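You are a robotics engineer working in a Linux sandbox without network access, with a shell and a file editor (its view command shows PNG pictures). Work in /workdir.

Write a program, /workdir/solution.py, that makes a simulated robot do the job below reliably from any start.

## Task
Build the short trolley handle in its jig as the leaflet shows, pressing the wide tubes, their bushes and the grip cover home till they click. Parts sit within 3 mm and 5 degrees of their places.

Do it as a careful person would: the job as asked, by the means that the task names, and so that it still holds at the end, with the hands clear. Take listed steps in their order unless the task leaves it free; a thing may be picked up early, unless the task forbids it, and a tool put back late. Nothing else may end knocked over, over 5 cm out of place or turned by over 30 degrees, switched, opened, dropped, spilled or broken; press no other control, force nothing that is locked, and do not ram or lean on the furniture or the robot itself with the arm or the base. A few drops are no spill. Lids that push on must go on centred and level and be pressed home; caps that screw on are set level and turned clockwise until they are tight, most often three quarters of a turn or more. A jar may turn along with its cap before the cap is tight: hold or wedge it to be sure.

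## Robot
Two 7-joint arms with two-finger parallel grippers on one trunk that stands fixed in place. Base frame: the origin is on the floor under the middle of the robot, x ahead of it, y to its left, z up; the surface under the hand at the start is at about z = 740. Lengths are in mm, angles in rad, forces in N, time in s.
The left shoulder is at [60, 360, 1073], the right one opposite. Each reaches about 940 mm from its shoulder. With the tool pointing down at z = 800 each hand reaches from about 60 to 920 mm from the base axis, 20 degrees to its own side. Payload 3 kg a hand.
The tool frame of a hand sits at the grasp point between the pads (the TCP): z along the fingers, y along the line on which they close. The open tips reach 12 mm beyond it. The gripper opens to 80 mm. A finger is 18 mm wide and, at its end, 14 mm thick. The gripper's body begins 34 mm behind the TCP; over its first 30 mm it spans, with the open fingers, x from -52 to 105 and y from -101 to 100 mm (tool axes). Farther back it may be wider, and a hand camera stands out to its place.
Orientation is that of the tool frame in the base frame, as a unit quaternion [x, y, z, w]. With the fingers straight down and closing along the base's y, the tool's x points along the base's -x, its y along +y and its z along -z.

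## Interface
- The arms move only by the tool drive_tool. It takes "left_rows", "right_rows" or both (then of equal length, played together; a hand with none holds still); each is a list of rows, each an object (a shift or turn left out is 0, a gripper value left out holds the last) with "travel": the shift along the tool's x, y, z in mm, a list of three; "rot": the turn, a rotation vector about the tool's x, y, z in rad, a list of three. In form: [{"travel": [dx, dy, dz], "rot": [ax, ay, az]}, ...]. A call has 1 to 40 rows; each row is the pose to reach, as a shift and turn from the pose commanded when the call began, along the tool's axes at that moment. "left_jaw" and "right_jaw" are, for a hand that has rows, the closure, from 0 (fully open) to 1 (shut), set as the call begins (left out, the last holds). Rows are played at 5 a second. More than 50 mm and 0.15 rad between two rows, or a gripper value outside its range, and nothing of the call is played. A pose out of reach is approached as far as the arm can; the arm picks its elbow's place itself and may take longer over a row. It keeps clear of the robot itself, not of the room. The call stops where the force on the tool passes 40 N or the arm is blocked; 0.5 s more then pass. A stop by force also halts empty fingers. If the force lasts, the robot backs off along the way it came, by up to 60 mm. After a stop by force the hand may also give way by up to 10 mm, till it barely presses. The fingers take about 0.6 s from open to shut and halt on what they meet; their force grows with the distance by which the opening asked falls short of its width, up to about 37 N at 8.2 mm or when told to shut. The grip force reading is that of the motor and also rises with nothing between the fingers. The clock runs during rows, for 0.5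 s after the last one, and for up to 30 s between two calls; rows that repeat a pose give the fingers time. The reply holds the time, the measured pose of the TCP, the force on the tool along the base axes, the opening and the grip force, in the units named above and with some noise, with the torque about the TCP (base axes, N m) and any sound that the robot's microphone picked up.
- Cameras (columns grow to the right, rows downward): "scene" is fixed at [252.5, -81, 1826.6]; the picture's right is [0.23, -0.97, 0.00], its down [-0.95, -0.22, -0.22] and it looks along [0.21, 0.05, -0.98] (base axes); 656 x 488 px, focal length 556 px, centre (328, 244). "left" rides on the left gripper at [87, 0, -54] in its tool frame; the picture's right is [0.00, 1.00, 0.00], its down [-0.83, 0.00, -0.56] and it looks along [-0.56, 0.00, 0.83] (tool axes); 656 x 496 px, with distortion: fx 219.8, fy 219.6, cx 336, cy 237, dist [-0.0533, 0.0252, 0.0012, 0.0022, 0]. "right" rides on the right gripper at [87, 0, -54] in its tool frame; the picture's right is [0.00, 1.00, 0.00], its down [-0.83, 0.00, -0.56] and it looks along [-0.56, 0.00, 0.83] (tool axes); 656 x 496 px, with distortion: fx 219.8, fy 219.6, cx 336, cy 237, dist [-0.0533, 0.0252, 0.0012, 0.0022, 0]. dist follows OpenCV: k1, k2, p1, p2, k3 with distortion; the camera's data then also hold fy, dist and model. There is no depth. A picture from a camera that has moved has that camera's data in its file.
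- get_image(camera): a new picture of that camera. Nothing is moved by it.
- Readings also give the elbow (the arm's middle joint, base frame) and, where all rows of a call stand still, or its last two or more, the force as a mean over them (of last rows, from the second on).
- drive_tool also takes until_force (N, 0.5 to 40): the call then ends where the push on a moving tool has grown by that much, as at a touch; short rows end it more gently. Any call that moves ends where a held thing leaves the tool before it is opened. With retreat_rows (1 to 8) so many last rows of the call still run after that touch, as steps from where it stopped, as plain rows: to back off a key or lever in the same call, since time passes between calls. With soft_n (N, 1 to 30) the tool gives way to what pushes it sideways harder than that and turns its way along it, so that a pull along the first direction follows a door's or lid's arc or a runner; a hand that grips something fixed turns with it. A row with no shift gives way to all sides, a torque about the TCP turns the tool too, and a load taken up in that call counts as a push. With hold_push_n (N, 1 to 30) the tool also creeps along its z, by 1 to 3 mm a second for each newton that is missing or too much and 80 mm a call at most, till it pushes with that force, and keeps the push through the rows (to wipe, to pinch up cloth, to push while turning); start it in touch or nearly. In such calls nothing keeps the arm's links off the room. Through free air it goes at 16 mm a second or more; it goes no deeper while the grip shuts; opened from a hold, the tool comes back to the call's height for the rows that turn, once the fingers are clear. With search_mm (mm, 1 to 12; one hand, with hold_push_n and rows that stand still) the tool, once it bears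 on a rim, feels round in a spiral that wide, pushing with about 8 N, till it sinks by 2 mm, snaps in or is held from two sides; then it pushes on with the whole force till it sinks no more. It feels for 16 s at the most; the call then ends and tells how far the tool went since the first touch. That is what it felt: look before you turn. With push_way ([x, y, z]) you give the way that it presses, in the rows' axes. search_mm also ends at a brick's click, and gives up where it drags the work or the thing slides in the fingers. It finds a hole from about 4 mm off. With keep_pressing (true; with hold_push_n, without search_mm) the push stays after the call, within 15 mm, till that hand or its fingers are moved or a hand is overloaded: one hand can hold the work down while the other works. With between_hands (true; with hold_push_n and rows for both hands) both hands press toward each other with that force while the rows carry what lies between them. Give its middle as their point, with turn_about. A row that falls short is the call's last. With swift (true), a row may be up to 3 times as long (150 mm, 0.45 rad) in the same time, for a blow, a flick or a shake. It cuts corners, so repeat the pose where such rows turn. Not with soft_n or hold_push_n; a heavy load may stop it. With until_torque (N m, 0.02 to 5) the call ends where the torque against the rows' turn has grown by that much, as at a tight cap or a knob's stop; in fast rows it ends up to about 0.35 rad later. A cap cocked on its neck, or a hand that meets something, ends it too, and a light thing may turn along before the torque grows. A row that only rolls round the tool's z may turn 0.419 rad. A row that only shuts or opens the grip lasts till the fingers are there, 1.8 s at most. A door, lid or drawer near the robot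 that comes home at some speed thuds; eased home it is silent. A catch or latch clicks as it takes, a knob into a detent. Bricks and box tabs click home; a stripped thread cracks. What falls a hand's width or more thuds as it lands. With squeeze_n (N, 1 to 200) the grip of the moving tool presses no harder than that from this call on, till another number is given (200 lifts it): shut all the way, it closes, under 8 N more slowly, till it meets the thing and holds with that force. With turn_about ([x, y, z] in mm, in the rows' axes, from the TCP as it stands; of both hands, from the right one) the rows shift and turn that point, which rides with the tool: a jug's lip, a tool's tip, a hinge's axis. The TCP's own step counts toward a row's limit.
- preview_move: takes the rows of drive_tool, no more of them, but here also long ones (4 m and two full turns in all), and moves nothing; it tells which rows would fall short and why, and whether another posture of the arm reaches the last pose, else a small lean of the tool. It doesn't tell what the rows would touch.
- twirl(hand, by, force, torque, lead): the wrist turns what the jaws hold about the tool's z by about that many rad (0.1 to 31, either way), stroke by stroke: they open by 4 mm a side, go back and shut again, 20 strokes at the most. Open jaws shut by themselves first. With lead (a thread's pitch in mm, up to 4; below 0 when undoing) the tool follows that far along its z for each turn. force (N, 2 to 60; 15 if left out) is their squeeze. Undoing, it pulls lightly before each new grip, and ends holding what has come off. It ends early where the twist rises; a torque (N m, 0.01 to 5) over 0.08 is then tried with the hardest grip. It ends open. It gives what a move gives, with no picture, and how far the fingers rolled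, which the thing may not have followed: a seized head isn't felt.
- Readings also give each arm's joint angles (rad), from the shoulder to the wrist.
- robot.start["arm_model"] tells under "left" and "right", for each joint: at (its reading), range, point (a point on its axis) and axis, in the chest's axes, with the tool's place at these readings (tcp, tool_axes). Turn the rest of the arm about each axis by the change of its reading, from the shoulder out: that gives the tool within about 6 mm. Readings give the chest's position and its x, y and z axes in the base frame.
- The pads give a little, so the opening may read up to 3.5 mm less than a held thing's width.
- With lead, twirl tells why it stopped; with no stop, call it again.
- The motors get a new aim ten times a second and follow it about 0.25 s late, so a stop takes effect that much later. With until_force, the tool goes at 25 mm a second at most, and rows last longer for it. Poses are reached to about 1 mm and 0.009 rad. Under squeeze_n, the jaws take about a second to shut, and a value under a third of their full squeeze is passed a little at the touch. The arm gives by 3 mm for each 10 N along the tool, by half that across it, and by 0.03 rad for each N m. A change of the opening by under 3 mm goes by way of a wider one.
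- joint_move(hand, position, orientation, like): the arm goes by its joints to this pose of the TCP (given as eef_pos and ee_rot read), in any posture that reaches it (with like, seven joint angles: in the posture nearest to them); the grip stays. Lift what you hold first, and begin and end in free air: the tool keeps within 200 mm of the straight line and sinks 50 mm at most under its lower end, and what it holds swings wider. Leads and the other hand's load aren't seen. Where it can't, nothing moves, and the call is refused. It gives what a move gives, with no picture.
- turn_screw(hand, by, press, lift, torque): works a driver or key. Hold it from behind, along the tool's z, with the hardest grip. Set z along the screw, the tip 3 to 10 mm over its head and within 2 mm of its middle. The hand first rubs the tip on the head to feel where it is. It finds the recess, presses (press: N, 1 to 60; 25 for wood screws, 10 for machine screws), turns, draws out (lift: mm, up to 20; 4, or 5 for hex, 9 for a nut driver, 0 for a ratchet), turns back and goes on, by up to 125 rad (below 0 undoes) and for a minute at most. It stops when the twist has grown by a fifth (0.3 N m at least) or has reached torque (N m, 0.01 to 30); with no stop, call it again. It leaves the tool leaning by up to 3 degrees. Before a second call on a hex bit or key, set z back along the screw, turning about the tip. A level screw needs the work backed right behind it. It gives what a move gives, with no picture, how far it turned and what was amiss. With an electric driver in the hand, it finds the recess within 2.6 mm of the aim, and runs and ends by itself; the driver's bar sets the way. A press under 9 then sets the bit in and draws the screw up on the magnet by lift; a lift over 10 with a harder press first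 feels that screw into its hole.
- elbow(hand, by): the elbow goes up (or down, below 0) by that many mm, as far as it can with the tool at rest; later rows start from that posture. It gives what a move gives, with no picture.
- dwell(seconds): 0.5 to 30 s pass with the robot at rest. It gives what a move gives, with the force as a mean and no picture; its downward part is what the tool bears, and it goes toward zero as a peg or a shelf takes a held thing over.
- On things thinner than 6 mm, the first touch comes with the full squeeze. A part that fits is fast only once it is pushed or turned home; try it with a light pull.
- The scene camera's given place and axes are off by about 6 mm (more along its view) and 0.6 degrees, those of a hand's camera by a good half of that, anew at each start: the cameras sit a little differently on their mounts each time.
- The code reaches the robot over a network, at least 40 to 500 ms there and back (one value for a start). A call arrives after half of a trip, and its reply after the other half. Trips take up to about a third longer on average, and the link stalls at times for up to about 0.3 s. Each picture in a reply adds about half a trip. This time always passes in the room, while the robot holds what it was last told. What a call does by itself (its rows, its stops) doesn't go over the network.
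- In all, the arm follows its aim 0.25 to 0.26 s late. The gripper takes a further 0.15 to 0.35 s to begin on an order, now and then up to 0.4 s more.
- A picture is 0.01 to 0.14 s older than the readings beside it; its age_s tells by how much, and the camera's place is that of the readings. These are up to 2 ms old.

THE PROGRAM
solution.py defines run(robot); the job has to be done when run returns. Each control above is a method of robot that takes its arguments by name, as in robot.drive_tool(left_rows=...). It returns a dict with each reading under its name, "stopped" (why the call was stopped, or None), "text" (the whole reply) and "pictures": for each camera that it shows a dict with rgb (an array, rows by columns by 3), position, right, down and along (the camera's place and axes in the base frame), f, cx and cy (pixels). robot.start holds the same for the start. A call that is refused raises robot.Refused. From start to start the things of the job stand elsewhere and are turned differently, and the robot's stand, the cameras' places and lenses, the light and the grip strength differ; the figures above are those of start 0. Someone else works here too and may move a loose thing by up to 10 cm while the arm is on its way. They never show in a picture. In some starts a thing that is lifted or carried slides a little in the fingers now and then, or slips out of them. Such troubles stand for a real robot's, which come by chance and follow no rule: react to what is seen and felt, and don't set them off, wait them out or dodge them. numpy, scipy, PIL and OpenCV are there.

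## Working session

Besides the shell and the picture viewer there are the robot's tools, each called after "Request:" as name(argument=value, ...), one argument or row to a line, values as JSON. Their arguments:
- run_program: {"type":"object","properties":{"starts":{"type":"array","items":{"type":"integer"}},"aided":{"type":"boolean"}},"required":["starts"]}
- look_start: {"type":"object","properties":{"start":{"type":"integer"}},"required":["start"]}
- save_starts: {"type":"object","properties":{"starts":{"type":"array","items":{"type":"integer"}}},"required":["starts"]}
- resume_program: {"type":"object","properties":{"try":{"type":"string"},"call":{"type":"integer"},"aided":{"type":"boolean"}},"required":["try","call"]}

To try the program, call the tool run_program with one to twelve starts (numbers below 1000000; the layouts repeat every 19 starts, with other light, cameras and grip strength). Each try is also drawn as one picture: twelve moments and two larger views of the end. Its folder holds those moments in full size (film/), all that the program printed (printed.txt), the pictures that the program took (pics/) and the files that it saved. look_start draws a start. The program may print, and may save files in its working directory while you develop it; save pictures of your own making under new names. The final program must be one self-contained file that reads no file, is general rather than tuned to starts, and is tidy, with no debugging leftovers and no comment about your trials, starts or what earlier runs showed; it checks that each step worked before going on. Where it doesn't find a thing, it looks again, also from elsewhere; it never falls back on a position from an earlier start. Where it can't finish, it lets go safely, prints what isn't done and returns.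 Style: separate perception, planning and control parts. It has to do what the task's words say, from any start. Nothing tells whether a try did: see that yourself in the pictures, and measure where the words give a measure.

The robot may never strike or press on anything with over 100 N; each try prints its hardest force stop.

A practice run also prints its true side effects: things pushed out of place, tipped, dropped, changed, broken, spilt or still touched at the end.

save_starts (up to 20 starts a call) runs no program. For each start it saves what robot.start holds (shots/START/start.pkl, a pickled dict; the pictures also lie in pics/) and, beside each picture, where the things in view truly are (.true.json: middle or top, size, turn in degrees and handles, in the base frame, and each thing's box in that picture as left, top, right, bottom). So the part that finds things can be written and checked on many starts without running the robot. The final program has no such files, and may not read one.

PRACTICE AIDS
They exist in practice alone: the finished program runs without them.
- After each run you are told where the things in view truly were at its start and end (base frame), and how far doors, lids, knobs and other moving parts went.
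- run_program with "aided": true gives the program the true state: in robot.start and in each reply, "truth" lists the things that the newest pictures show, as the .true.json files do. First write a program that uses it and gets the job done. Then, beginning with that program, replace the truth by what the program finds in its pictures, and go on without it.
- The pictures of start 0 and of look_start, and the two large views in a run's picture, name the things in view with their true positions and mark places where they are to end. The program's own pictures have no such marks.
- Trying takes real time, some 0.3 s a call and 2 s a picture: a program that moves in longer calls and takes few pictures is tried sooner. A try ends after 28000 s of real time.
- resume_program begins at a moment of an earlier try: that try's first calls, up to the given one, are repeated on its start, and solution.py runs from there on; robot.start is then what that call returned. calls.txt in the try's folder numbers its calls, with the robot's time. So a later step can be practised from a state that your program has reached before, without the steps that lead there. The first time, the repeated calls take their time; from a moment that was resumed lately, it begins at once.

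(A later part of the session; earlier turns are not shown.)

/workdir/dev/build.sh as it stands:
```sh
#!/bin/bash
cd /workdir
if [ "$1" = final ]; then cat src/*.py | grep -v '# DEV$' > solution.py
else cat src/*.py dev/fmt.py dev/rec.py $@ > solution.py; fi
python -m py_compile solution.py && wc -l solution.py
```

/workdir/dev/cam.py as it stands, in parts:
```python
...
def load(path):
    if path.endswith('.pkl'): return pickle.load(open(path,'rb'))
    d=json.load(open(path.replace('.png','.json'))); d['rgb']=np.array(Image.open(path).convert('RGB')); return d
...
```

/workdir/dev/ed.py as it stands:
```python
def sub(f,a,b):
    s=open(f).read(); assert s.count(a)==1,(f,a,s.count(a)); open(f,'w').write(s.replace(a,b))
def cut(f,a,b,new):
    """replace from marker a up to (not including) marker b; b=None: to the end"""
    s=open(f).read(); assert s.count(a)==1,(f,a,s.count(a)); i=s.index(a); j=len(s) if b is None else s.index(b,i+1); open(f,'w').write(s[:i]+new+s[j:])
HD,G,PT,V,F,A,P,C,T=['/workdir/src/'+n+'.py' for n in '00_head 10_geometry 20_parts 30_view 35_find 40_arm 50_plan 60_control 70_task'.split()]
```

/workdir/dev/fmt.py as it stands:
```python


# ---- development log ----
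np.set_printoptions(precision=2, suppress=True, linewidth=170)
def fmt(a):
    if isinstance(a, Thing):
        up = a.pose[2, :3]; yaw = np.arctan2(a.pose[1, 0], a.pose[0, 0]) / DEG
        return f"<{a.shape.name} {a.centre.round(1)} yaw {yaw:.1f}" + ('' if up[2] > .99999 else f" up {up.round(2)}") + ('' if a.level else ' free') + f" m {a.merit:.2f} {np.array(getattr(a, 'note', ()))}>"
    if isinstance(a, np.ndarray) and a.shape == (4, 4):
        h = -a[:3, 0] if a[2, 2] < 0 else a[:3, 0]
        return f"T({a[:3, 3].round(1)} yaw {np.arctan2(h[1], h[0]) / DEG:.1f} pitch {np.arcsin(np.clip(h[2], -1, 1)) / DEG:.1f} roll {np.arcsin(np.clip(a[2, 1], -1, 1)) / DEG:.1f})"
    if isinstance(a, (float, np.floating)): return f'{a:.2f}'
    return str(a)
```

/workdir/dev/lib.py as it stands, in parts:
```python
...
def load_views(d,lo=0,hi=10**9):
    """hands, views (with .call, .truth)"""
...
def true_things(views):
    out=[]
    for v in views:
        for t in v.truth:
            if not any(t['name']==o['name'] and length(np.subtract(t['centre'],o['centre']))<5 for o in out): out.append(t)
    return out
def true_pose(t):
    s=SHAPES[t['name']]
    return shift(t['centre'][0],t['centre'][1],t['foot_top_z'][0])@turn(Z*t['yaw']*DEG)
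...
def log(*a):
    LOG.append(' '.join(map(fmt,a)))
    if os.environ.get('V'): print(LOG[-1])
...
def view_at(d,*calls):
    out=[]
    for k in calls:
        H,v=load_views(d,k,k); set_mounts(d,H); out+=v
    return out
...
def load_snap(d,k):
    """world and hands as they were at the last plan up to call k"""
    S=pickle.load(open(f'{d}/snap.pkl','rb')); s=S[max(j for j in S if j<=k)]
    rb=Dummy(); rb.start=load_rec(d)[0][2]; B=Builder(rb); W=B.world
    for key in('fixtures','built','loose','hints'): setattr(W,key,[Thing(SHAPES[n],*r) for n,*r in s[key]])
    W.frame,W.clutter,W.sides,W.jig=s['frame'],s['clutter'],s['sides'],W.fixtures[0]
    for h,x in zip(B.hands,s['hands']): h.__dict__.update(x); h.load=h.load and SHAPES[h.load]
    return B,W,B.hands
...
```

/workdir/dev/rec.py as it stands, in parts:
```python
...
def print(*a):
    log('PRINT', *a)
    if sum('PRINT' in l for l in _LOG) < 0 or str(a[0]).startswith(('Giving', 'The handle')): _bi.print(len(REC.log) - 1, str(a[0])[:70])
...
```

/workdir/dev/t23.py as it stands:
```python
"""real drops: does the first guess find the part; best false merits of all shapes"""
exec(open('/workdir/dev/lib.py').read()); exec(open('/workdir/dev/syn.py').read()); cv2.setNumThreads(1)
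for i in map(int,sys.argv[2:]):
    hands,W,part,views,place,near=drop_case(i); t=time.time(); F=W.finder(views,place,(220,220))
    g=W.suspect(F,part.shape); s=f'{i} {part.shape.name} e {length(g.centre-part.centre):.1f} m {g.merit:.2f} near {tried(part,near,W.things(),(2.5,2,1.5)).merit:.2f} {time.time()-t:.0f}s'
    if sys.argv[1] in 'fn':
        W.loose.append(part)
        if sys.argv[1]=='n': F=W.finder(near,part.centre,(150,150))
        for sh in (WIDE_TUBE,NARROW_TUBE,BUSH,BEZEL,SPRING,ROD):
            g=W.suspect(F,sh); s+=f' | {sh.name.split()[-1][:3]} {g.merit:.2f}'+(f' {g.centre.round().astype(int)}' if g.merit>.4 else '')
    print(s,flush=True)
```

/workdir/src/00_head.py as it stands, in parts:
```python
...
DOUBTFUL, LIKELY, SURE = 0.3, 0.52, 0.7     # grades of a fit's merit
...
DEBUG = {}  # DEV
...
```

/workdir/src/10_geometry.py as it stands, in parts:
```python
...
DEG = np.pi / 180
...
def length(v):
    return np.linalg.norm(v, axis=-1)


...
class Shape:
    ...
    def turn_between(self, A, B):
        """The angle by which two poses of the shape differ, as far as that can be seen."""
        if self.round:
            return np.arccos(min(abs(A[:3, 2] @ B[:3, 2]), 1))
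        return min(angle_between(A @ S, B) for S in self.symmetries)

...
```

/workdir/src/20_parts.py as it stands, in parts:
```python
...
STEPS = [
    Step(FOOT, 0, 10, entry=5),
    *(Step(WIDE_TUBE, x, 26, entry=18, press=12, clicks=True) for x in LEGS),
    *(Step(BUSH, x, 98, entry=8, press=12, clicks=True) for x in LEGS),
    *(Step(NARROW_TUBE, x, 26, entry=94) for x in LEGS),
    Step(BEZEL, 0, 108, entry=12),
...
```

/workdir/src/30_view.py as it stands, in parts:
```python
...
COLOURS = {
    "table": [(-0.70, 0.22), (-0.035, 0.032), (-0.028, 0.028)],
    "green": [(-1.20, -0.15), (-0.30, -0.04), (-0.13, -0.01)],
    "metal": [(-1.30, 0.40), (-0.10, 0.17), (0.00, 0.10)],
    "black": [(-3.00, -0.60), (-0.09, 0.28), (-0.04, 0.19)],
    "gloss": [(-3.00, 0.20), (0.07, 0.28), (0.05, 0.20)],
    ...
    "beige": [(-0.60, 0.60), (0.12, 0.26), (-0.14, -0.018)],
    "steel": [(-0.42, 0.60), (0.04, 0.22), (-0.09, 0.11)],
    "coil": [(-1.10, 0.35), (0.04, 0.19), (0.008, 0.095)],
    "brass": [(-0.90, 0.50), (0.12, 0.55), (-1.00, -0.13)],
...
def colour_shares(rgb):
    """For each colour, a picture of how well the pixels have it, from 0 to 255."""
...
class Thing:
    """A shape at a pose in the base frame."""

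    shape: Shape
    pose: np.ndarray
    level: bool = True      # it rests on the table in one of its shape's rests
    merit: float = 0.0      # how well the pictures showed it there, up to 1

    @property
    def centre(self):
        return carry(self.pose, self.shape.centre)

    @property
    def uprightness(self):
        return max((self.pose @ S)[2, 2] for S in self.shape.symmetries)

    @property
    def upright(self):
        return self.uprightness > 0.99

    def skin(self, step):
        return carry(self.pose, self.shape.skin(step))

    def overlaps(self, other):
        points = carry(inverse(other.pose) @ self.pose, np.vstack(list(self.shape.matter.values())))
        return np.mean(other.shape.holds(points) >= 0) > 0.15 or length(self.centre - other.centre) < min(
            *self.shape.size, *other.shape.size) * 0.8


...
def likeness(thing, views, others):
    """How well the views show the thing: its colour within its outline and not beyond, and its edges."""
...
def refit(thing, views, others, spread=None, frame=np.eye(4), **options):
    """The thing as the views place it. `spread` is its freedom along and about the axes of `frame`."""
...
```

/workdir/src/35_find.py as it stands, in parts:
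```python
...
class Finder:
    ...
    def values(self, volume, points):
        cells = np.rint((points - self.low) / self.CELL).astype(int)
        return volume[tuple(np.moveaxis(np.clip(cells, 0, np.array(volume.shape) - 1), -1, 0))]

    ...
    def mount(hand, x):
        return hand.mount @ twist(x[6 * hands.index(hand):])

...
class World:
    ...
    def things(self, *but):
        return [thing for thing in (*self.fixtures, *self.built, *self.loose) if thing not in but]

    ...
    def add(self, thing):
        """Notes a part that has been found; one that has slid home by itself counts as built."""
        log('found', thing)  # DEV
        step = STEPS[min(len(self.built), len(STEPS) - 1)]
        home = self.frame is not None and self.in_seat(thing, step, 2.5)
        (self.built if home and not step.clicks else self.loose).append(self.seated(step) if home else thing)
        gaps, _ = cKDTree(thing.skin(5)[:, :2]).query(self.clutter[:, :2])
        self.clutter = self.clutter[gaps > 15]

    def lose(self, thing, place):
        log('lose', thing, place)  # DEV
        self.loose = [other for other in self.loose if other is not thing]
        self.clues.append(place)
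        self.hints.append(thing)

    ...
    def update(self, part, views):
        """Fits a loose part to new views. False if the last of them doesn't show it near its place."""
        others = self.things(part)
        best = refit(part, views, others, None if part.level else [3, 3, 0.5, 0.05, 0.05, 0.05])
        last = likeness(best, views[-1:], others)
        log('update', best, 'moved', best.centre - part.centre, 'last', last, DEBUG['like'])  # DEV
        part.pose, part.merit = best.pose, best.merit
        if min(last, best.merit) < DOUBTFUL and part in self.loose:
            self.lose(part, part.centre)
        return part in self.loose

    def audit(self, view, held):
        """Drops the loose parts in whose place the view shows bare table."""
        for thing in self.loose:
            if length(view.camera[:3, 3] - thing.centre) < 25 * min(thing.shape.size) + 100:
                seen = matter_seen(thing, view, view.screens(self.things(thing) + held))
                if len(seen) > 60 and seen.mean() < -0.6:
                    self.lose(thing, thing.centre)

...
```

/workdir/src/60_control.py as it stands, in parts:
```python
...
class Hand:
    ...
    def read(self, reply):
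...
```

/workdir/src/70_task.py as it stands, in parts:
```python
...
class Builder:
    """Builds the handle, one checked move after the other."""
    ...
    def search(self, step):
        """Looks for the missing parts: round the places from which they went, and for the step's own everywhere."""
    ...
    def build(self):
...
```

View /workdir/pics/m.png

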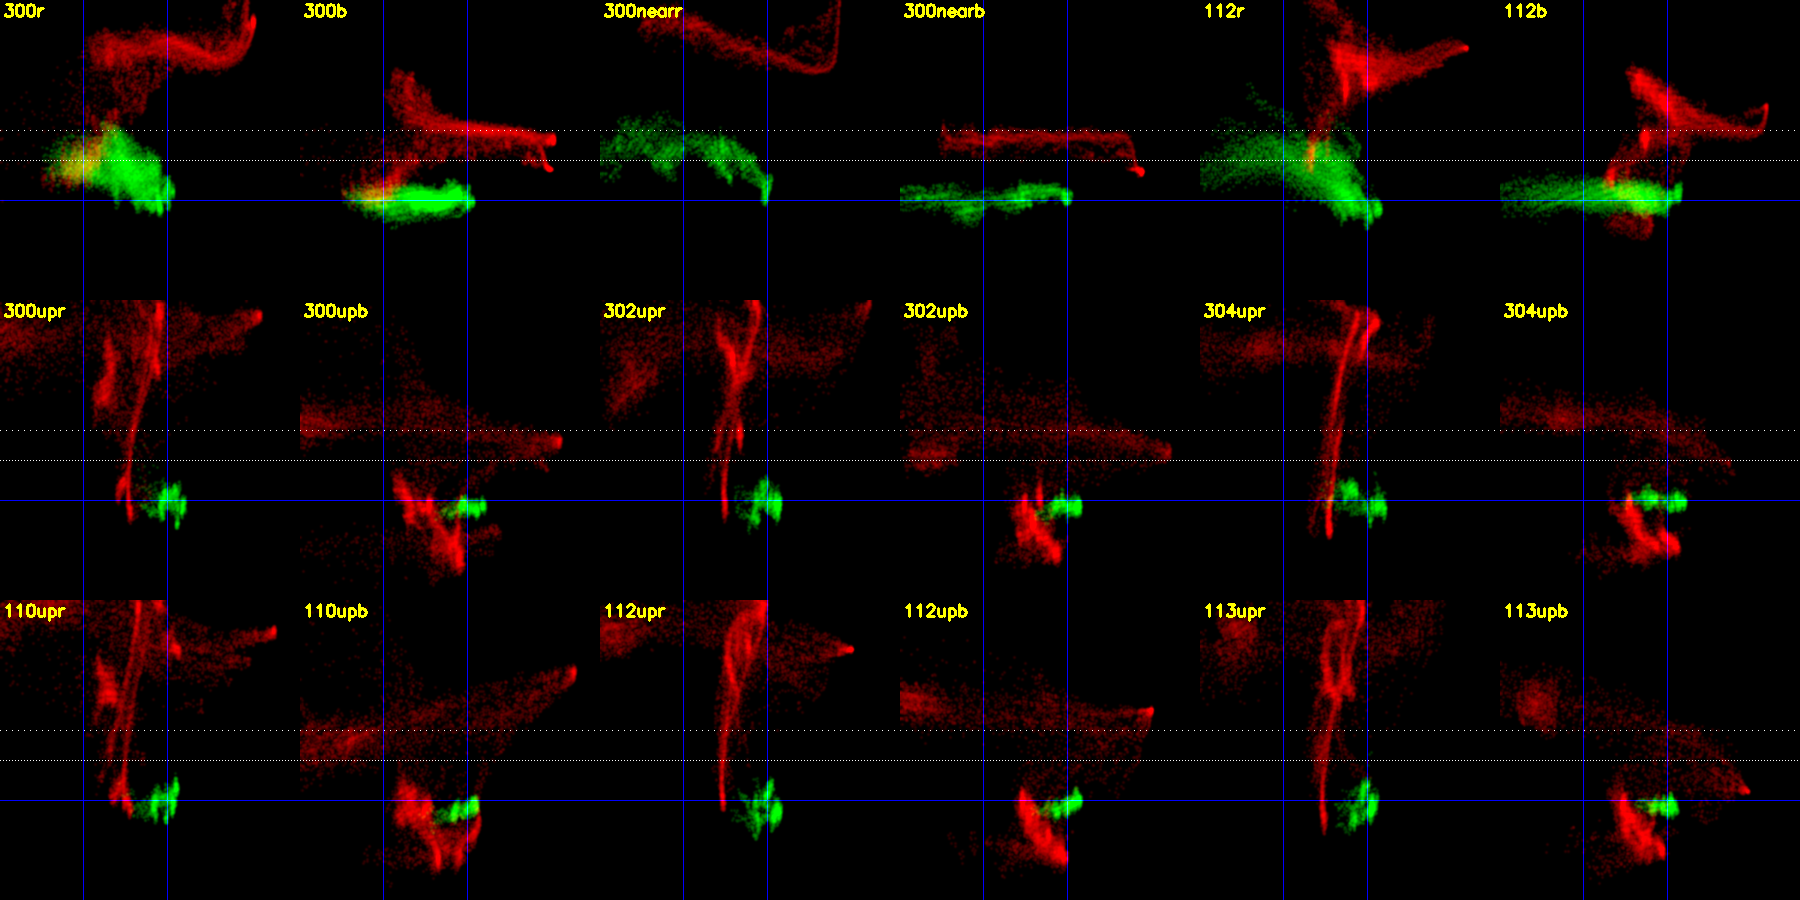

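```bash
cd /workdir; ls -d runs/*/snap.pkl | wc -l; python - <<'E'
exec(open('/workdir/dev/lib.py').read())
H,v=load_views('runs/037_start300',359,359); print(v[0].truth[:2])
E
awk '$1>=165 && $1<=240' runs/037_start303/log.txt | cut -c1-215 | head -48; grep probe runs/037_start303/log.txt | sed -n '4,22p'
```

```text
29
[{'name': 'foot bracket', 'centre': [585.0, 100.0, 767.0], 'size': [190.0, 40.0, 34.0], 'yaw': -90.0, 'tilt': 0, 'foot_top_z': [750.0, 784.0]}, {'name': 'top bezel', 'centre': [556.0, 396.0, 746.0], 'size': [192.0, 40.0, 12.0], 'yaw': -104.0, 'tilt': 0, 'foot_top_z': [740.0, 752.0]}]
 165    . look left
 165 confirm [ 0.79  0.56  0.48  0.38  0.2   0.06 -0.26 -0.18]
 165 frame T([585.9 100.  740. ] yaw -90.4 pitch 0.0 roll 0.0)
 165 options 0.80
 165 PLAN left <guide bush [ 442.1 -190.4  750.9] yaw 171.8 m 0.72 [0.84 0.03 0.63]> cost 0.79 w 29.80 45.80 T([ 442.1 -190.4  763.2] yaw -98.2 pitch -0.0 roll 0.0) -> seat T([586.4 170.  861.2] yaw -0.4 pitch -0.0 
 166    . 390s l 10 T([ 482.2 -108.4  862.2] yaw 0.1 pitch -0.3 roll 0.1) e [ 1.1 -1.5  0.7] F [-1.  -0.1  0.6] w 29.90   
 167    . look left
 167 update <guide bush [ 441.5 -190.4  750.9] yaw 170.6 m 0.85 [0.89 0.02 0.83]> moved [-0.55  0.07  0.  ] last 0.85 [0.89 0.02 0.83]
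 168    . 392s l 1 T([ 482.2 -108.5  862.2] yaw 0.1 pitch -0.3 roll 0.1) e [ 0.3 -0.6  0.2] F [-0.2  0.1 -0.1] w 46.10 {'left_jaw': 0.43}  
 169    . 396s l 16 T([ 442.3 -190.3  792.7] yaw -99.7 pitch -0.0 roll 0.0) e [ 0.8  0.1 -0.1] F [ 0.3  0.1 -0.7] w 46.10   
 170    . 397s l 2 T([ 441.3 -190.3  786.3] yaw -99.6 pitch -0.0 roll 0.0) e [-0.2  0.1  0.5] F [ 0.5 -0.4 -0.3] w 46.10 {'until_force': 6}  
 171    . look left
 171 update <guide bush [ 442.5 -190.6  750.9] yaw 170.4 m 0.81 [0.94 0.   0.67]> moved [ 0.95 -0.25  0.  ] last 0.85 [0.94 0.   0.76]
 172    . 399s l 2 T([ 442.1 -190.6  779.2] yaw -99.6 pitch -0.0 roll 0.0) e [-0.4  0.  -0.6] F [ 0.  -0.5 -0.3] w 46.10   
 173    . 401s l 6 T([ 441.9 -190.4  761.8] yaw -99.6 pitch -0.0 roll 0.0) e [-0.6  0.2 -1.4] F [ 0.3  0.2 -0.2] w 46.10 {'until_force': 5}  
 174    . 402s l 2 T([ 442.7 -189.9  763.1] yaw -99.6 pitch -0.0 roll 0.0) e [ 0.2  0.7 -0. ] F [ 0.2 -0.3  0.8] w 46.10   
 175    . 404s l 1 T([ 442.7 -189.9  762.9] yaw -99.6 pitch -0.0 roll 0.0) e [ 0.1  0.5 -0.2] F [ 0.1 -0.3  0. ] w 28.80 {'left_jaw': 1.0}  
 176    . look left
 176 GRIP guide bush left [[0.0, -1.0, 0.0, 0.0], [-1.0, -0.0, 0.0, -0.73132], [0.0, 0.0, -1.0, 23.1], [0.0, 0.0, 0.0, 1.0]]
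 177    . 407s l 6 T([ 441.9 -190.5  788.1] yaw -99.6 pitch -0.0 roll 0.0) e [-0.7 -0.3  1. ] F [0.5 0.2 0.1] w 28.80 {'until_force': 15}  
 178    . 412s l 22 T([585.  171.4 927.8] yaw -0.8 pitch 0.1 roll -0.2) e [-0.7  1.4  0.7] F [ 0.  -0.1  0.3] w 28.80   
 179    . look left
 179 grasp 0.93  [ 0. -0.  0.]
 180    . 416s l 12 T([585.5 168.5 875.7] yaw -0.3 pitch 0.1 roll -0.2) e [-0.2 -1.5 -0.4] F [ 0.1  0.1 -0.4] w 28.80 {'until_force': 4}  
 181    . 417s l 2 T([585.5 168.5 872.3] yaw -0.3 pitch 0.1 roll -0.2) e [-0.2 -1.5 -0.8] F [ 0.   0.6 -0.6] w 28.80 {'until_force': 4}  
 182    . 419s l 2 T([585.8 169.8 872.2] yaw -0.3 pitch 0.1 roll -0.2) e [ 0.1 -0.2 -0.9] F [ 0.5  0.6 -0.4] w 28.80   
 183    . 420s l 2 T([585.8 169.8 872.2] yaw -0.3 pitch 0.1 roll -0.2) e [ 0.1 -0.2 -0.9] F [-0.9  0.1 -0.1] w 28.80   
 184    . 421s l 2 T([586.9 170.2 873.5] yaw -0.3 pitch -0.2 roll 0.2) e [1.2 0.2 0.4] F [-0.6  0.9 -0.3] w 28.80   
 185    . 422s l 2 T([586.8 170.3 873.5] yaw -0.3 pitch -0.2 roll 0.2) e [1.1 0.3 0.4] F [0.5 0.3 0. ] w 28.80   
 186    . 424s l 11 T([585.9 170.3 868.4] yaw -0.3 pitch -0.2 roll 0.2) e [-0.1  0.2 10.2] F [-0.5  0.1  1.7] w 28.80 {'until_force': 3, 'soft_n': 2} stopped in row 6 (left hand): TOUCHch 
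 186 probe [0. 0.] height 7.30 at [0.24 0.27] clicks 0
 187    . 426s l 2 T([586.  170.2 873.4] yaw -0.3 pitch -0.2 roll 0.2) e [ 0.1 -0.1  0.3] F [-0.3  1.1 -0.8] w 28.80   
 188    . 427s l 2 T([585.7 170.5 872.7] yaw -0.3 pitch -0.2 roll 0.2) e [ 0.5  0.1 -0.4] F [ 0.4 -0.3 -0.8] w 28.80 {'until_force': 4}  
 189    . 429s l 10 T([585.4 170.6 867.6] yaw -0.3 pitch -0.2 roll 0.2) e [0.  0.1 8.1] F [-0.6  0.8  1.7] w 28.80 {'until_force': 3, 'soft_n': 2} stopped in row 6 (left hand): TOUCHch 
 190    . 430s l 7 T([585.6 170.6 867.7] yaw -0.3 pitch -0.3 roll 0.2) e [0.2 0.  9.1] F [0.1 0.  1.2] w 28.80 {'until_force': 6, 'soft_n': 2} stopped in row 5 (left hand): TOUCHch 
 191    . 432s l 7 T([585.8 170.5 867.9] yaw -0.3 pitch -0.3 roll 0.2) e [ 0.2 -0.1  9.2] F [-0.3  0.2  1.2] w 28.80 {'until_force': 10, 'soft_n': 2} stopped in row 6 (left hand): TOUCHch 
 191 probe [-0.44  0.41] height 6.80 at [0.14 0.47] clicks 0
 192    . 434s l 2 T([585.7 170.6 872.3] yaw -0.3 pitch -0.2 roll 0.2) e [-0.1  0.1 -0.8] F [-0.2 -0.5 -0.5] w 28.80   
 193    . 435s l 2 T([585.5 169.3 873.3] yaw -0.3 pitch -0.2 roll 0.2) e [-0.2  0.1  0.2] F [ 0.  -0.2 -0.3] w 28.80 {'until_force': 4}  
 194    . 437s l 11 T([585.2 169.2 867.6] yaw -0.3 pitch -0.3 roll 0.2) e [-0.5 -0.   9.4] F [-0.3  0.5  0.6] w 28.80 {'until_force': 3, 'soft_n': 2} stopped in row 7 (left hand): TOUCHch 
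 195    . 439s l 7 T([585.3 169.2 867.7] yaw -0.3 pitch -0.3 roll 0.2) e [0.1 0.  9.1] F [-0.2  0.1  0.5] w 28.80 {'until_force': 6, 'soft_n': 2} stopped in row 5 (left hand): TOUCHch 
 196    . 440s l 7 T([585.5 169.1 867.9] yaw -0.3 pitch -0.3 roll 0.2) e [ 0.2 -0.1  9.2] F [-0.4  0.8  1.6] w 28.80 {'until_force': 10, 'soft_n': 2} stopped in row 6 (left hand): TOUCHch 
 196 probe [ 0.07 -0.85] height 6.80 at [-0.16 -0.93] clicks 0
 197    . 442s l 2 T([585.5 169.4 872.7] yaw -0.3 pitch -0.2 roll 0.2) e [ 0.   0.3 -0.4] F [ 0.3  0.  -0.1] w 28.80   
 198    . 443s l 2 T([586.6 171.2 873.9] yaw -0.3 pitch -0.2 roll 0.2) e [0.3 0.3 0.8] F [-0.2  0.7 -0.6] w 28.80 {'until_force': 4}  
 199    . 445s l 11 T([586.7 171.1 868.7] yaw -0.3 pitch -0.2 roll 0.2) e [ 0.3  0.1 10.4] F [0.7 0.  0.8] w 28.80 {'until_force': 3, 'soft_n': 2} stopped in row 6 (left hand): TOUCHch 
 199 probe [0.63 0.82] height 7.60 at [1.04 1.07] clicks 0
 200    . 446s l 2 T([586.9 171.1 873.3] yaw -0.3 pitch -0.2 roll 0.2) e [0.2 0.  0.2] F [-0.3 -0.1  0.4] w 28.80   
 156 probe [0. 0.] height 6.50 at [ 0.49 -0.21] clicks 0
 159 probe [-0.44  0.41] height 0.50 at [-0.11  0.49] clicks 1
 186 probe [0. 0.] height 7.30 at [0.24 0.27] clicks 0
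 191 probe [-0.44  0.41] height 6.80 at [0.14 0.47] clicks 0
 196 probe [ 0.07 -0.85] height 6.80 at [-0.16 -0.93] clicks 0
 199 probe [0.63 0.82] height 7.60 at [1.04 1.07] clicks 0
 204 probe [-1.18 -0.21] height 6.40 at [-0.46  0.27] clicks 0
 207 probe [ 1.13 -0.72] height 7.80 at [ 1.44 -0.63] clicks 0
 212 probe [-0.38  1.42] height 7.10 at [0.24 0.97] clicks 0
 219 probe [-0.73 -1.41] height 7.10 at [ 0.44 -1.33] clicks 0
 224 probe [1.59 0.58] height 7.50 at [1.04 0.97] clicks 0
 231 probe [-1.66  0.69] height 6.10 at [-0.76  0.17] clicks 0
 235 probe [ 0.8  -1.72] height 7.60 at [ 1.34 -2.13] clicks 0
 238 probe [0.59 1.9 ] height 7.60 at [1.14 2.17] clicks 0
 245 probe [-1.8  -1.04] height 6.20 at [-0.36 -0.93] clicks 0
 249 probe [ 2.11 -0.46] height 7.50 at [ 1.94 -0.23] clicks 0
 254 probe [-1.29  1.84] height -0.30 at [-0.96  0.57] clicks 1
 283 probe [0. 0.] height -0.07 at [0.35 0.09] clicks 0
 312 probe [0. 0.] height -0.13 at [ 0.44 -0.15] clicks 0
```

```bash
cd /workdir; cat > dev/t29.py <<'E'
"""replays the updates before picks, for parts with this word in the name, under variants"""
exec(open('/workdir/dev/lib.py').read()); cv2.setNumThreads(1)
word=sys.argv[1]; R={}
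def both(part,views,others,two):
    return max((refit(part,views,others,None if part.level else [3,3,.5,.05,.05,.05],reaches=r) for r in ((9,5,2.5,1.5),(2.5,1.5))[:1+two]),key=plausibility)
for d in sys.argv[2:]:
    L=[l for l in open(d+'/log.txt') if l.split() and l.split()[0].isdigit()]
    if not any(' MOUNTS ' in l for l in L): continue
    for i,l in enumerate(L):
        if ' PLAN ' not in l or word not in l.split('[')[0]: continue
        calls=[]
        for m in L[i+1:]:
            if ' PLAN ' in m: break
            if ' update ' in m: calls.append(int(m.split()[0]))
        if len(calls)<2: continue
        looks=[int(m.split()[0]) for m in L[i+1:] if '. look' in m and int(m.split()[0])<=calls[-1]]
        B,W,hands=load_snap(d,int(l.split()[0])); c=np.array(re.search(r'\[(.*?)\]',l)[1].split(),float); p0=min(W.loose,key=lambda t:length(t.centre-c)); vs=view_at(d,*looks)
        tt=[t for t in true_things(vs[-1:]) if t['name']==p0.shape.name and length(p0.centre-t['centre'])<8]
        if not tt: continue
        for low in (0.04,0.08) if word=='narrow' else (.04,):
            COLOURS['steel'][1]=(low,.22)
            if word=='narrow':
                for v in vs: v.shares=colour_shares(v.rgb)
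            for two in (0,1):
                o=W.things(p0); p=both(p0,vs[:-1],o,two); m1=min(p.merit,likeness(p,vs[-2:-1],o)); p=both(p,vs,o,two); m2=min(p.merit,likeness(p,vs[-1:],o))
                ey=p.shape.turn_between(p.pose,true_pose(tt[0]))/DEG if tt[0]['tilt']<3 and p.upright else np.nan
                R.setdefault((p0.shape.name[:12],bool(p0.upright),low,two),[]).append([length((p.centre-tt[0]['centre'])[:2]),ey,min(m1,m2)])
pickle.dump(R,open(f'/tmp/t29_{os.getpid()}.pkl','wb'))
E
cat > dev/t29.sh <<'E'
cd /workdir; rm -f /tmp/t29_*.pkl; D=($(ls -d runs/*/snap.pkl | xargs -n1 dirname)); n=$((${#D[@]}/2))
python dev/t29.py "$1" ${D[@]:0:$n} & python dev/t29.py "$1" ${D[@]:$n}; wait
python -W ignore - <<'P'
import pickle,glob,numpy as np
R={}
for f in glob.glob('/tmp/t29_*.pkl'):
    for k,v in pickle.load(open(f,'rb')).items(): R.setdefault(k,[]).extend(v)
for k in sorted(R):
    a=np.array(R[k]); print(k,len(a),'xy %.2f max %.1f | ang %.2f max %.1f | merit mean %.2f'%(a[:,0].mean(),a[:,0].max(),np.nanmean(a[:,1]),np.nanmax(a[:,1]),a[:,2].mean()),np.sort(a[:,2])[:4].round(2))
P
E
time bash dev/t29.sh narrow
```

```text
('narrow tube', False, 0.04, 0) 17 xy 1.78 max 3.8 | ang nan max nan | merit mean 0.23 [0.03 0.05 0.05 0.06]
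('narrow tube', False, 0.04, 1) 17 xy 1.43 max 3.8 | ang nan max nan | merit mean 0.28 [0.03 0.05 0.06 0.14]
('narrow tube', False, 0.08, 0) 17 xy 0.68 max 1.0 | ang nan max nan | merit mean 0.55 [0.4  0.44 0.45 0.46]
('narrow tube', False, 0.08, 1) 17 xy 0.67 max 1.0 | ang nan max nan | merit mean 0.55 [0.44 0.44 0.45 0.46]
('narrow tube', True, 0.04, 0) 59 xy 0.50 max 2.4 | ang 0.96 max 3.2 | merit mean 0.62 [0.44 0.45 0.46 0.49]
('narrow tube', True, 0.04, 1) 59 xy 0.43 max 0.8 | ang 0.92 max 3.2 | merit mean 0.63 [0.45 0.46 0.49 0.5 ]
('narrow tube', True, 0.08, 0) 59 xy 0.51 max 2.4 | ang 1.01 max 4.1 | merit mean 0.60 [0.43 0.45 0.45 0.46]
('narrow tube', True, 0.08, 1) 59 xy 0.44 max 1.0 | ang 0.95 max 4.1 | merit mean 0.60 [0.45 0.45 0.46 0.47]
real	0m45.997s
user	1m14.226s
sys	0m1.427s
```

```bash
cd /workdir; time bash dev/t29.sh "<" 2>&1 | grep -v narrow
```

```text
('button bar', True, 0.04, 0) 29 xy 0.49 max 1.0 | ang 0.28 max 0.9 | merit mean 0.69 [0.47 0.51 0.65 0.65]
('button bar', True, 0.04, 1) 29 xy 0.49 max 1.0 | ang 0.28 max 0.9 | merit mean 0.70 [0.6  0.62 0.64 0.65]
('foot bracket', True, 0.04, 0) 29 xy 0.48 max 1.0 | ang 0.31 max 0.6 | merit mean 0.74 [0.53 0.55 0.56 0.58]
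('foot bracket', True, 0.04, 1) 29 xy 0.50 max 1.2 | ang 0.31 max 0.6 | merit mean 0.74 [0.53 0.55 0.56 0.58]
('grip cover', False, 0.04, 0) 3 xy 0.49 max 0.6 | ang nan max nan | merit mean 0.57 [0.55 0.57 0.59]
('grip cover', False, 0.04, 1) 3 xy 0.49 max 0.6 | ang nan max nan | merit mean 0.57 [0.55 0.57 0.59]
('grip cover', True, 0.04, 0) 34 xy 0.59 max 1.2 | ang 0.26 max 0.6 | merit mean 0.73 [0.56 0.58 0.61 0.62]
('grip cover', True, 0.04, 1) 34 xy 0.57 max 1.1 | ang 0.26 max 0.6 | merit mean 0.73 [0.56 0.58 0.61 0.62]
('grip shell', False, 0.04, 0) 1 xy 0.58 max 0.6 | ang nan max nan | merit mean 0.67 [0.67]
('grip shell', False, 0.04, 1) 1 xy 0.58 max 0.6 | ang nan max nan | merit mean 0.67 [0.67]
('grip shell', True, 0.04, 0) 29 xy 0.49 max 1.0 | ang 0.30 max 0.5 | merit mean 0.62 [0.46 0.5  0.51 0.52]
('grip shell', True, 0.04, 1) 29 xy 0.49 max 1.0 | ang 0.30 max 0.5 | merit mean 0.62 [0.46 0.5  0.51 0.52]
('guide bush', True, 0.04, 0) 58 xy 0.46 max 1.2 | ang 0.31 max 1.1 | merit mean 0.75 [0.64 0.67 0.67 0.67]
('guide bush', True, 0.04, 1) 58 xy 0.46 max 1.2 | ang 0.29 max 1.0 | merit mean 0.75 [0.64 0.67 0.67 0.67]
('push rod', False, 0.04, 0) 2 xy 0.66 max 0.8 | ang nan max nan | merit mean 0.77 [0.75 0.8 ]
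('push rod', False, 0.04, 1) 2 xy 0.65 max 0.7 | ang nan max nan | merit mean 0.78 [0.76 0.8 ]
('push rod', True, 0.04, 0) 55 xy 0.48 max 1.5 | ang 0.20 max 1.1 | merit mean 0.79 [0.54 0.65 0.67 0.71]
('push rod', True, 0.04, 1) 55 xy 0.49 max 1.5 | ang 0.17 max 0.8 | merit mean 0.79 [0.54 0.65 0.67 0.71]
('return sprin', True, 0.04, 0) 63 xy 0.95 max 2.3 | ang 0.00 max 0.0 | merit mean 0.53 [0.32 0.38 0.4  0.41]
('return sprin', True, 0.04, 1) 63 xy 0.92 max 2.3 | ang 0.00 max 0.0 | merit mean 0.53 [0.32 0.38 0.41 0.41]
('top bezel', True, 0.04, 0) 30 xy 0.43 max 0.9 | ang 0.28 max 0.7 | merit mean 0.71 [0.42 0.57 0.59 0.61]
('top bezel', True, 0.04, 1) 30 xy 0.43 max 0.9 | ang 0.28 max 0.7 | merit mean 0.71 [0.42 0.57 0.59 0.61]
('wide tube', False, 0.04, 0) 7 xy 0.51 max 0.9 | ang nan max nan | merit mean 0.75 [0.64 0.7  0.72 0.74]
('wide tube', False, 0.04, 1) 7 xy 0.51 max 0.9 | ang nan max nan | merit mean 0.75 [0.64 0.7  0.72 0.74]
('wide tube', True, 0.04, 0) 54 xy 0.45 max 0.8 | ang 0.80 max 3.5 | merit mean 0.66 [0.4  0.43 0.43 0.44]
('wide tube', True, 0.04, 1) 54 xy 0.45 max 0.8 | ang 0.82 max 3.5 | merit mean 0.66 [0.4  0.43 0.43 0.43]
real	1m34.327s
user	2m54.687s
sys	0m1.655s
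```

```bash
cd /workdir; python - <<'E'
exec(open('/workdir/dev/ed.py').read())
f='/workdir/dev/t29.py'
cut(f,"        for low in","            for two in","""        for low in eval(os.environ.get('LOW','[0]')):
            if low:
                COLOURS[p0.shape.colour][1:]=low[:2],low[2:]
                for v in vs: v.shares=colour_shares(v.rgb)
""")
sub(f,"for two in (0,1)","for two in (1,)")
E
LOW="[(.04,.19,.008,.095),(.06,.19,.008,.095),(.08,.19,.008,.095),(.06,.22,.008,.11),(.07,.22,.015,.11),(.04,.22,.008,.11)]" bash dev/t29.sh spring;  LOW="[(.08,.22,-.09,.11),(.08,.28,-.09,.11),(.08,.28,-.09,.13),(.07,.28,-.09,.13)]" bash dev/t29.sh narrow
```

```text
('return sprin', True, (0.04, 0.19, 0.008, 0.095), 1) 63 xy 0.92 max 2.3 | ang 0.00 max 0.0 | merit mean 0.53 [0.32 0.38 0.41 0.41]
('return sprin', True, (0.04, 0.22, 0.008, 0.11), 1) 63 xy 0.92 max 2.3 | ang 0.00 max 0.0 | merit mean 0.54 [0.32 0.39 0.41 0.43]
('return sprin', True, (0.06, 0.19, 0.008, 0.095), 1) 63 xy 0.74 max 1.8 | ang 0.00 max 0.0 | merit mean 0.56 [0.37 0.41 0.45 0.46]
('return sprin', True, (0.06, 0.22, 0.008, 0.11), 1) 63 xy 0.75 max 1.8 | ang 0.00 max 0.0 | merit mean 0.56 [0.37 0.41 0.45 0.46]
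('return sprin', True, (0.07, 0.22, 0.015, 0.11), 1) 63 xy 0.65 max 1.5 | ang 0.00 max 0.0 | merit mean 0.57 [0.42 0.43 0.43 0.44]
('return sprin', True, (0.08, 0.19, 0.008, 0.095), 1) 63 xy 0.61 max 1.4 | ang 0.00 max 0.0 | merit mean 0.56 [0.34 0.38 0.41 0.42]
('narrow tube', False, (0.07, 0.28, -0.09, 0.13), 1) 17 xy 0.65 max 1.0 | ang nan max nan | merit mean 0.58 [0.53 0.53 0.55 0.55]
('narrow tube', False, (0.08, 0.22, -0.09, 0.11), 1) 17 xy 0.67 max 1.0 | ang nan max nan | merit mean 0.55 [0.44 0.44 0.45 0.46]
('narrow tube', False, (0.08, 0.28, -0.09, 0.11), 1) 17 xy 0.67 max 1.0 | ang nan max nan | merit mean 0.60 [0.54 0.55 0.56 0.56]
('narrow tube', False, (0.08, 0.28, -0.09, 0.13), 1) 17 xy 0.67 max 1.0 | ang nan max nan | merit mean 0.60 [0.54 0.55 0.56 0.57]
('narrow tube', True, (0.07, 0.28, -0.09, 0.13), 1) 59 xy 0.48 max 2.0 | ang 0.98 max 4.0 | merit mean 0.61 [0.46 0.47 0.48 0.48]
('narrow tube', True, (0.08, 0.22, -0.09, 0.11), 1) 59 xy 0.44 max 1.0 | ang 0.95 max 4.1 | merit mean 0.60 [0.45 0.45 0.46 0.47]
('narrow tube', True, (0.08, 0.28, -0.09, 0.11), 1) 59 xy 0.47 max 1.5 | ang 0.97 max 4.0 | merit mean 0.60 [0.44 0.45 0.46 0.46]
('narrow tube', True, (0.08, 0.28, -0.09, 0.13), 1) 59 xy 0.47 max 1.5 | ang 0.97 max 4.0 | merit mean 0.60 [0.45 0.45 0.46 0.46]
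```

```bash
cd /workdir; cat dev/t13.py dev/t16.py; python dev/t16.py runs/037_start30[1-4] runs/028* > /tmp/t16_old.txt 2>&1 &
cd /workdir; python dev/t13.py runs/037_start30[1-4] runs/028* > /tmp/t13_old.txt 2>&1; wait; cut -c1-200 /tmp/t16_old.txt | head -20; cut -c1-200 /tmp/t13_old.txt | head -20
```

```text
"""replay measure_grasp on the first look of each grip"""
exec(open('/workdir/dev/lib.py').read())
for d in sys.argv[1:]:
    g=None; out=[]
    for l in open(f'{d}/log.txt'):
        k,_,t=l.strip().partition(' ')
        if t.startswith('GRIP'): m=re.match(r'GRIP (\w+ \w+) (\w+) (.*)',t); g=(int(k),SHAPES[m[1]],np.array(eval(m[3])))
        if t.startswith('grasp') and g:
            v0,v=view_at(d,g[0],int(k)); h=v.hand; h.tool=v.tool; h.load,h.grasp=g[1:]
            lever=np.cross(carry(v0.tool@inverse(g[2]),g[1].balance)-v0.tool[:3,3],-Z)@v0.tool[:3,1]; h.overhang=np.sign(lever)*(abs(lever)>15)
            measure_grasp(h,[v]); x=re.search(r'\[.*',LOG[-1])[0]
            if 'SLID' in LOG[-1] or h.overhang: out.append(f'{k} {g[1].name} {"O" if h.overhang else ""}{x}')
            g=None
    print(d,*out,flush=True)
"""confirm statistics: seated part, and the next part while it is still absent"""
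exec(open('/workdir/dev/lib.py').read())
cv2.setNumThreads(1)
R=[]
for d in sys.argv[2:]:
    C=confirms(d); want={k for c in C for k in c[3]}
    for n,jig,fr,looks in C:
        H,views=load_views(d,looks[0],looks[-1]); set_mounts(d,H)
        W=World(); W.frame=fr; W.fixtures=[Thing(JIG,jig)]
        for kind,m in (('pos',n),('neg',n+1)):
            if m>len(STEPS): continue
            V_=W.supposing(m,[]); p=V_.built[-1]; o=V_.things(p)
            r=V_.rise_of(p,views); R.append((d,kind,m,p.shape.name,r,LOG[-1]))
            if (r!=0 if kind=='pos' else r is not None and not STEPS[m-1].clicks): print(*R[-1],flush=True)
pickle.dump(R,open(sys.argv[1],'wb'))
Traceback (most recent call last):
  File "/workdir/dev/t16.py", line 15, in <module>
    pickle.dump(R,open(sys.argv[1],'wb'))
                  ~~~~^^^^^^^^^^^^^^^^^^
IsADirectoryError: [Errno 21] Is a directory: 'runs/037_start301'
runs/037_start301 173 guide bush [-0.4  2.  -0. ] 252 top bezel [0.  4.8 0. ] 301 return spring [0.  7.1 0. ]
runs/037_start302 396 push rod [-8.6 21.2  0. ]
runs/037_start303 332 top bezel O[0.  0.1 0. ]
runs/037_start304 258 top bezel O[ 0.   0.6 -0. ]
runs/028_start110 305 grip shell O[-0. -0. -0.]
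runs/028_start111
runs/028_start112 268 narrow tube O[-0.  0.  0.] 552 push rod O[0. 0. 0.]
runs/028_start113 326 top bezel O[-0. -0. -0.] 386 grip shell O[-0.   0.1  0. ] 469 push rod [-7.4 18.6 -0. ]
runs/028_start114 201 guide bush [-0.  13.7  0. ] 311 top bezel O[0.  0.4 0. ]
```

```bash
cd /workdir; python dev/t16.py /tmp/c_old.pkl runs/037_start30[1-4] runs/028* > /tmp/t16_old.txt 2>&1 &
sleep 5; python - <<'E'
exec(open('/workdir/dev/ed.py').read())
sub(V,'"steel": [(-0.42, 0.60), (0.04, 0.22), (-0.09, 0.11)]','"steel": [(-0.42, 0.60), (0.08, 0.26), (-0.09, 0.11)]')
sub(V,'"coil": [(-1.10, 0.35), (0.04, 0.19), (0.008, 0.095)]','"coil": [(-1.10, 0.35), (0.065, 0.22), (0.012, 0.11)]')
sub(V,'''    merit: float = 0.0      # how well the pictures showed it there, up to 1
''','''    merit: float = 0.0      # how well the pictures showed it there, up to 1
    credit: int = 0         # how many looks may fail to show it before it counts as gone
''')
cut(F,'''        others = self.things(part)
        best = refit(part, views, others, None''','''    def audit(''','''        others, spread = self.things(part), None if part.level else [3, 3, 0.5, 0.05, 0.05, 0.05]
        best = max((refit(part, views, others, spread, reaches=reaches) for reaches in ((9, 5, 2.5, 1.5), (2.5, 1.5))),
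                   key=plausibility)
        log('update', best, 'moved', best.centre - part.centre, 'last', likeness(best, views[-1:], others), DEBUG['like'], part.credit)  # DEV
        if min(best.merit, likeness(best, views[-1:], others)) > DOUBTFUL:
            part.pose, part.merit = best.pose, best.merit
        elif part.credit:
            part.credit -= 1
        elif part in self.loose:
            self.lose(part, part.centre)
        return part in self.loose

''')
sub(F,'''        log('found', thing)  # DEV
''','''        log('found', thing)  # DEV
        thing.credit = sum(hint.shape is thing.shape and length(hint.centre - thing.centre) < 3 for hint in self.hints)
''')
E
cd /workdir; python dev/t13.py runs/037_start30[1-4] runs/028* > /tmp/t13_new.txt 2>&1; wait; diff /tmp/t13_old.txt /tmp/t13_new.txt
python dev/t16.py /tmp/c_new.pkl runs/037_start30[1-4] runs/028* > /tmp/t16_new.txt 2>&1 & python dev/t23.py f 0 1 2 3 4 5 6 7 8 9 10 11 12; wait; cat /tmp/t16_old.txt /tmp/t16_new.txt
python - <<'E'
import pickle,re,numpy as np
for f in ('old','new'):
    R=pickle.load(open(f'/tmp/c_{f}.pkl','rb'))
    for n in ('narrow tube','return spring'):
        for k in ('pos','neg'):
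            a=np.array([re.search(r'\[(.*)\]',r[5])[1].split() for r in R if r[3]==n and r[1]==k],float); print(f,n,k,a.max(1).min(),a.max(1).mean().round(2),a.max(1).max(),(a[:,0]-a[:,1:].max(1)).min().round(2))
E
```

```text
1c1
< runs/037_start301 173 guide bush [-0.4  2.  -0. ] 252 top bezel [0.  4.8 0. ] 301 return spring [0.  7.1 0. ]
---
> runs/037_start301 173 guide bush [-0.4  2.  -0. ] 252 top bezel [0.  4.8 0. ] 301 return spring [0.  6.8 0. ]
6c6
< runs/028_start111
---
> runs/028_start111 346 return spring [-1.4  3.4  0. ]
0 push rod e 1.2 m 0.71 near 0.72 2s | tub 0.48 [712 175 754] | tub 0.20 | bus 0.00 | bez 0.00 | spr 0.18 | rod 0.30
1 return spring e 0.6 m 0.59 near 0.64 1s | tub 0.11 | tub 0.00 | bus 0.00 | bez 0.00 | spr 0.09 | rod 0.00
2 push rod e 0.5 m 0.85 near 0.88 0s | tub 0.00 | tub 0.00 | bus 0.00 | bez 0.00 | spr 0.00 | rod 0.00
3 push rod e 0.7 m 0.85 near 0.86 2s | tub 0.30 | tub 0.07 | bus 0.00 | bez 0.00 | spr 0.00 | rod 0.14
4 grip cover e 0.3 m 0.77 near 0.77 1s | tub 0.23 | tub 0.25 | bus 0.00 | bez 0.00 | spr 0.13 | rod 0.16
5 narrow tube e 0.9 m 0.74 near 0.74 4s | tub 0.00 | tub 0.00 | bus 0.00 | bez 0.00 | spr 0.00 | rod 0.00
6 return spring e 1.9 m 0.64 near 0.60 2s | tub 0.27 | tub 0.00 | bus 0.00 | bez 0.00 | spr 0.00 | rod 0.00
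7 push rod e 34.6 m 0.29 near 0.87 3s | tub 0.00 | tub 0.18 | bus 0.00 | bez 0.00 | spr 0.00 | rod 0.00
8 top bezel e 0.3 m 0.79 near 0.78 1s | tub 0.35 | tub 0.04 | bus 0.00 | bez 0.00 | spr 0.29 | rod 0.00
9 grip shell e 0.3 m 0.77 near 0.71 2s | tub 0.31 | tub 0.24 | bus 0.00 | bez 0.00 | spr 0.13 | rod 0.00
10 grip cover e 0.3 m 0.79 near 0.74 1s | tub 0.35 | tub 0.20 | bus 0.00 | bez 0.00 | spr 0.18 | rod 0.35
11 grip shell e 0.5 m 0.60 near 0.61 3s | tub 0.35 | tub 0.24 | bus 0.00 | bez 0.00 | spr 0.20 | rod 0.00
12 push rod e 1.1 m 0.82 near 0.84 1s | tub 0.32 | tub 0.29 | bus 0.05 | bez 0.00 | spr 0.10 | rod 0.00
runs/037_start301 neg 11 return spring 0 confirm [ 0.24  0.15  0.14  0.13  0.09  0.05 -0.1  -0.2 ]
runs/037_start304 neg 10 return spring 0 confirm [ 0.31  0.2   0.18  0.16  0.12 -0.01  0.04 -0.03]
runs/028_start112 neg 11 return spring 0 confirm [ 0.32  0.22  0.22  0.21  0.03  0.06  0.07 -0.02]
runs/028_start114 neg 11 return spring 0 confirm [0.23 0.13 0.04 0.02 0.02 0.02 0.01 0.03]
old narrow tube pos 0.36 0.56 0.75 0.14
old narrow tube neg -0.01 0.05 0.18 -0.1
old return spring pos 0.3 0.5 0.62 0.06
old return spring neg 0.0 0.05 0.15 0.03
new narrow tube pos 0.38 0.52 0.7 0.17
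new narrow tube neg -0.03 0.05 0.18 -0.1
new return spring pos 0.48 0.58 0.64 0.03
new return spring neg 0.01 0.17 0.32 0.05
```

```bash
cd /workdir; python - <<'E'
exec(open('/workdir/dev/ed.py').read())
sub(V,'(0.065, 0.22), (0.012, 0.11)]','(0.06, 0.19), (0.008, 0.095)]')
E
cat > dev/cstat.py <<'E'
import pickle,re,numpy as np,sys
for f in ('old','new'):
    R=pickle.load(open(f'/tmp/c_{f}.pkl','rb'))
    for n in ('narrow tube','return spring'):
        for k in ('pos','neg'):
            a=np.array([re.search(r'\[(.*)\]',r[5])[1].split() for r in R if r[3]==n and r[1]==k],float); print(f,n,k,a.max(1).min(),a.max(1).mean().round(2),a.max(1).max(),(a[:,0]-a[:,1:].max(1)).min().round(2))
E
python dev/t16.py /tmp/c_new.pkl runs/037_start30[1-4] runs/028* > /tmp/t16_new.txt 2>&1 & python dev/t13.py runs/037_start30[1-4] runs/028* > /tmp/t13_new.txt 2>&1; wait; diff /tmp/t13_old.txt /tmp/t13_new.txt; cat /tmp/t16_new.txt; python dev/cstat.py; awk '$1>=346 && $1<=356' runs/028_start111/log.txt | grep -E 'grasp|probe'
```

```text
old narrow tube pos 0.36 0.56 0.75 0.14
old narrow tube neg -0.01 0.05 0.18 -0.1
old return spring pos 0.3 0.5 0.62 0.06
old return spring neg 0.0 0.05 0.15 0.03
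new narrow tube pos 0.38 0.52 0.7 0.17
new narrow tube neg -0.03 0.05 0.18 -0.1
new return spring pos 0.3 0.5 0.62 0.06
new return spring neg 0.0 0.05 0.15 0.02
 346 grasp 0.55  [ 0. -0.  0.]
 349 probe [0. 0.] height -0.50 at [0.29 0.04] clicks 0
```

```bash
cd /workdir; grep -l 'snap' dev/*; cat dev/x1.py | head -50
```

```text
dev/lib.py
dev/rec.py
dev/syn.py
dev/t21.py
dev/t27.py
dev/t28.py
dev/t29.py
dev/t29.sh

# ---- experiment: ways of feeling parts in ----
CALL_LIMIT = 1500
_insert = Builder.insert
_rng = np.random.default_rng(1)
def insert(self, plan):
    hand, step, seated = plan.hand, plan.step, self.world.seated(plan.step)
    height = lambda: hand.held()[0].centre[2] - seated.centre[2]
    end = carry(plan.goal, step.shape.centre)[2] - seated.centre[2]
    home = shift(z=-end) @ plan.goal @ hand.grasp
    floor = max(step.entry - 6, 2.5); inside = lambda: height() < max(step.entry - 4, 3.4)
    def lower(force, soft): hand.move(shift(z=floor - height() - (force > 3) * 1.0) @ hand.aim, 2, until_force=force, soft_n=soft)
    at = lambda: (self.world.frame[:3, :3].T @ (hand.tool - home)[:3, 3])[:2].round(1)
    if step not in DEBUG and step.shape is not FOOT:
        DEBUG[step] = 1
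        for k in range(3 if sum(s.shape is step.shape for s in STEPS) > 1 else 5):
            a = _rng.uniform(0, 7); off = _rng.uniform(0.8, 2.8) * np.array([np.cos(a), np.sin(a)]); out = []
            hand.move(shift(*off, step.entry + 6) @ home, 6, until_force=4); hand.move(shift(*off, step.entry + 3) @ home)
            lower(3, 2); out += ['A', at(), height() - step.entry]
            if not inside():
                hand.drive([hand.aim] * 8, hold_push_n=5, soft_n=1, push_way=(-hand.aim[2, :3]).tolist()) if step.entry > 15 and k == 0 else lower(7, 1)
                hand.aim = pose(hand.aim[:3, :3], hand.tool[:3, 3])
                out += ['H' if step.entry > 15 and k == 0 else 'B', at(), height() - step.entry]
            for r in (1, 2):
                if not inside():
                    c = shift(z=-2) @ hand.aim
                    hand.drive([c] + [shift(r * np.cos(b), r * np.sin(b)) @ c for b in np.arange(9) * np.pi / 4] + [c, c])
                    out += [f'W{r}', height() - step.entry, hand.force.round(0)]
                    lower(3, 1); out += [at(), height() - step.entry]
            log('TRIAL', step.shape.name, 'OK' if inside() else 'NO', *out, 'clicks', hand.clicks)
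            if hand.move(shift(z=step.entry + 5 - height()) @ hand.aim, 3, until_force=6, soft_n=2):
                log('TRIAL stuck'); hand.move(shift(z=-8 - height()) @ hand.aim, 2, until_force=12); hand.release(hand.width + 9); return
    _insert(self, plan)
Builder.insert = insert
```

```bash
cd /workdir; cat > dev/mkres.py <<'E'
"""mkres.py DIR CALL : dev build that goes on from the snapshot taken at that call"""
import sys,pickle,os
d,k=sys.argv[1],int(sys.argv[2]); s=pickle.load(open(f'/workdir/runs/{d}/snap.pkl','rb'))[k]
open('/tmp/res.py','w').write(f'''
_S = _pickle.loads({pickle.dumps(s)!r})
def _restore(self):
    SH = {{s.name: s for s in globals().values() if isinstance(s, Shape)}}; W = self.world
    for key in ('fixtures', 'built', 'loose', 'hints'): setattr(W, key, [Thing(SH[n], *r) for n, *r in _S[key]])
    W.frame, W.clutter, W.sides, W.jig = _S['frame'], _S['clutter'], _S['sides'], W.fixtures[0]
    for h, x in zip(self.hands, _S['hands']): h.__dict__.update(x); h.load = h.load and SH[h.load]
    log('MOUNTS', [h.mount.round(6).tolist() for h in self.hands])
Builder.survey = _restore
_advance = Builder.advance
Builder.advance = lambda self, step: None if STEPS.index(step) < len(self.world.built) else _advance(self, step)
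''')
os.system('bash /workdir/dev/build.sh /tmp/res.py '+' '.join(sys.argv[3:]))
E
python dev/mkres.py 037_start300 306
```

```text
2450 solution.py
```

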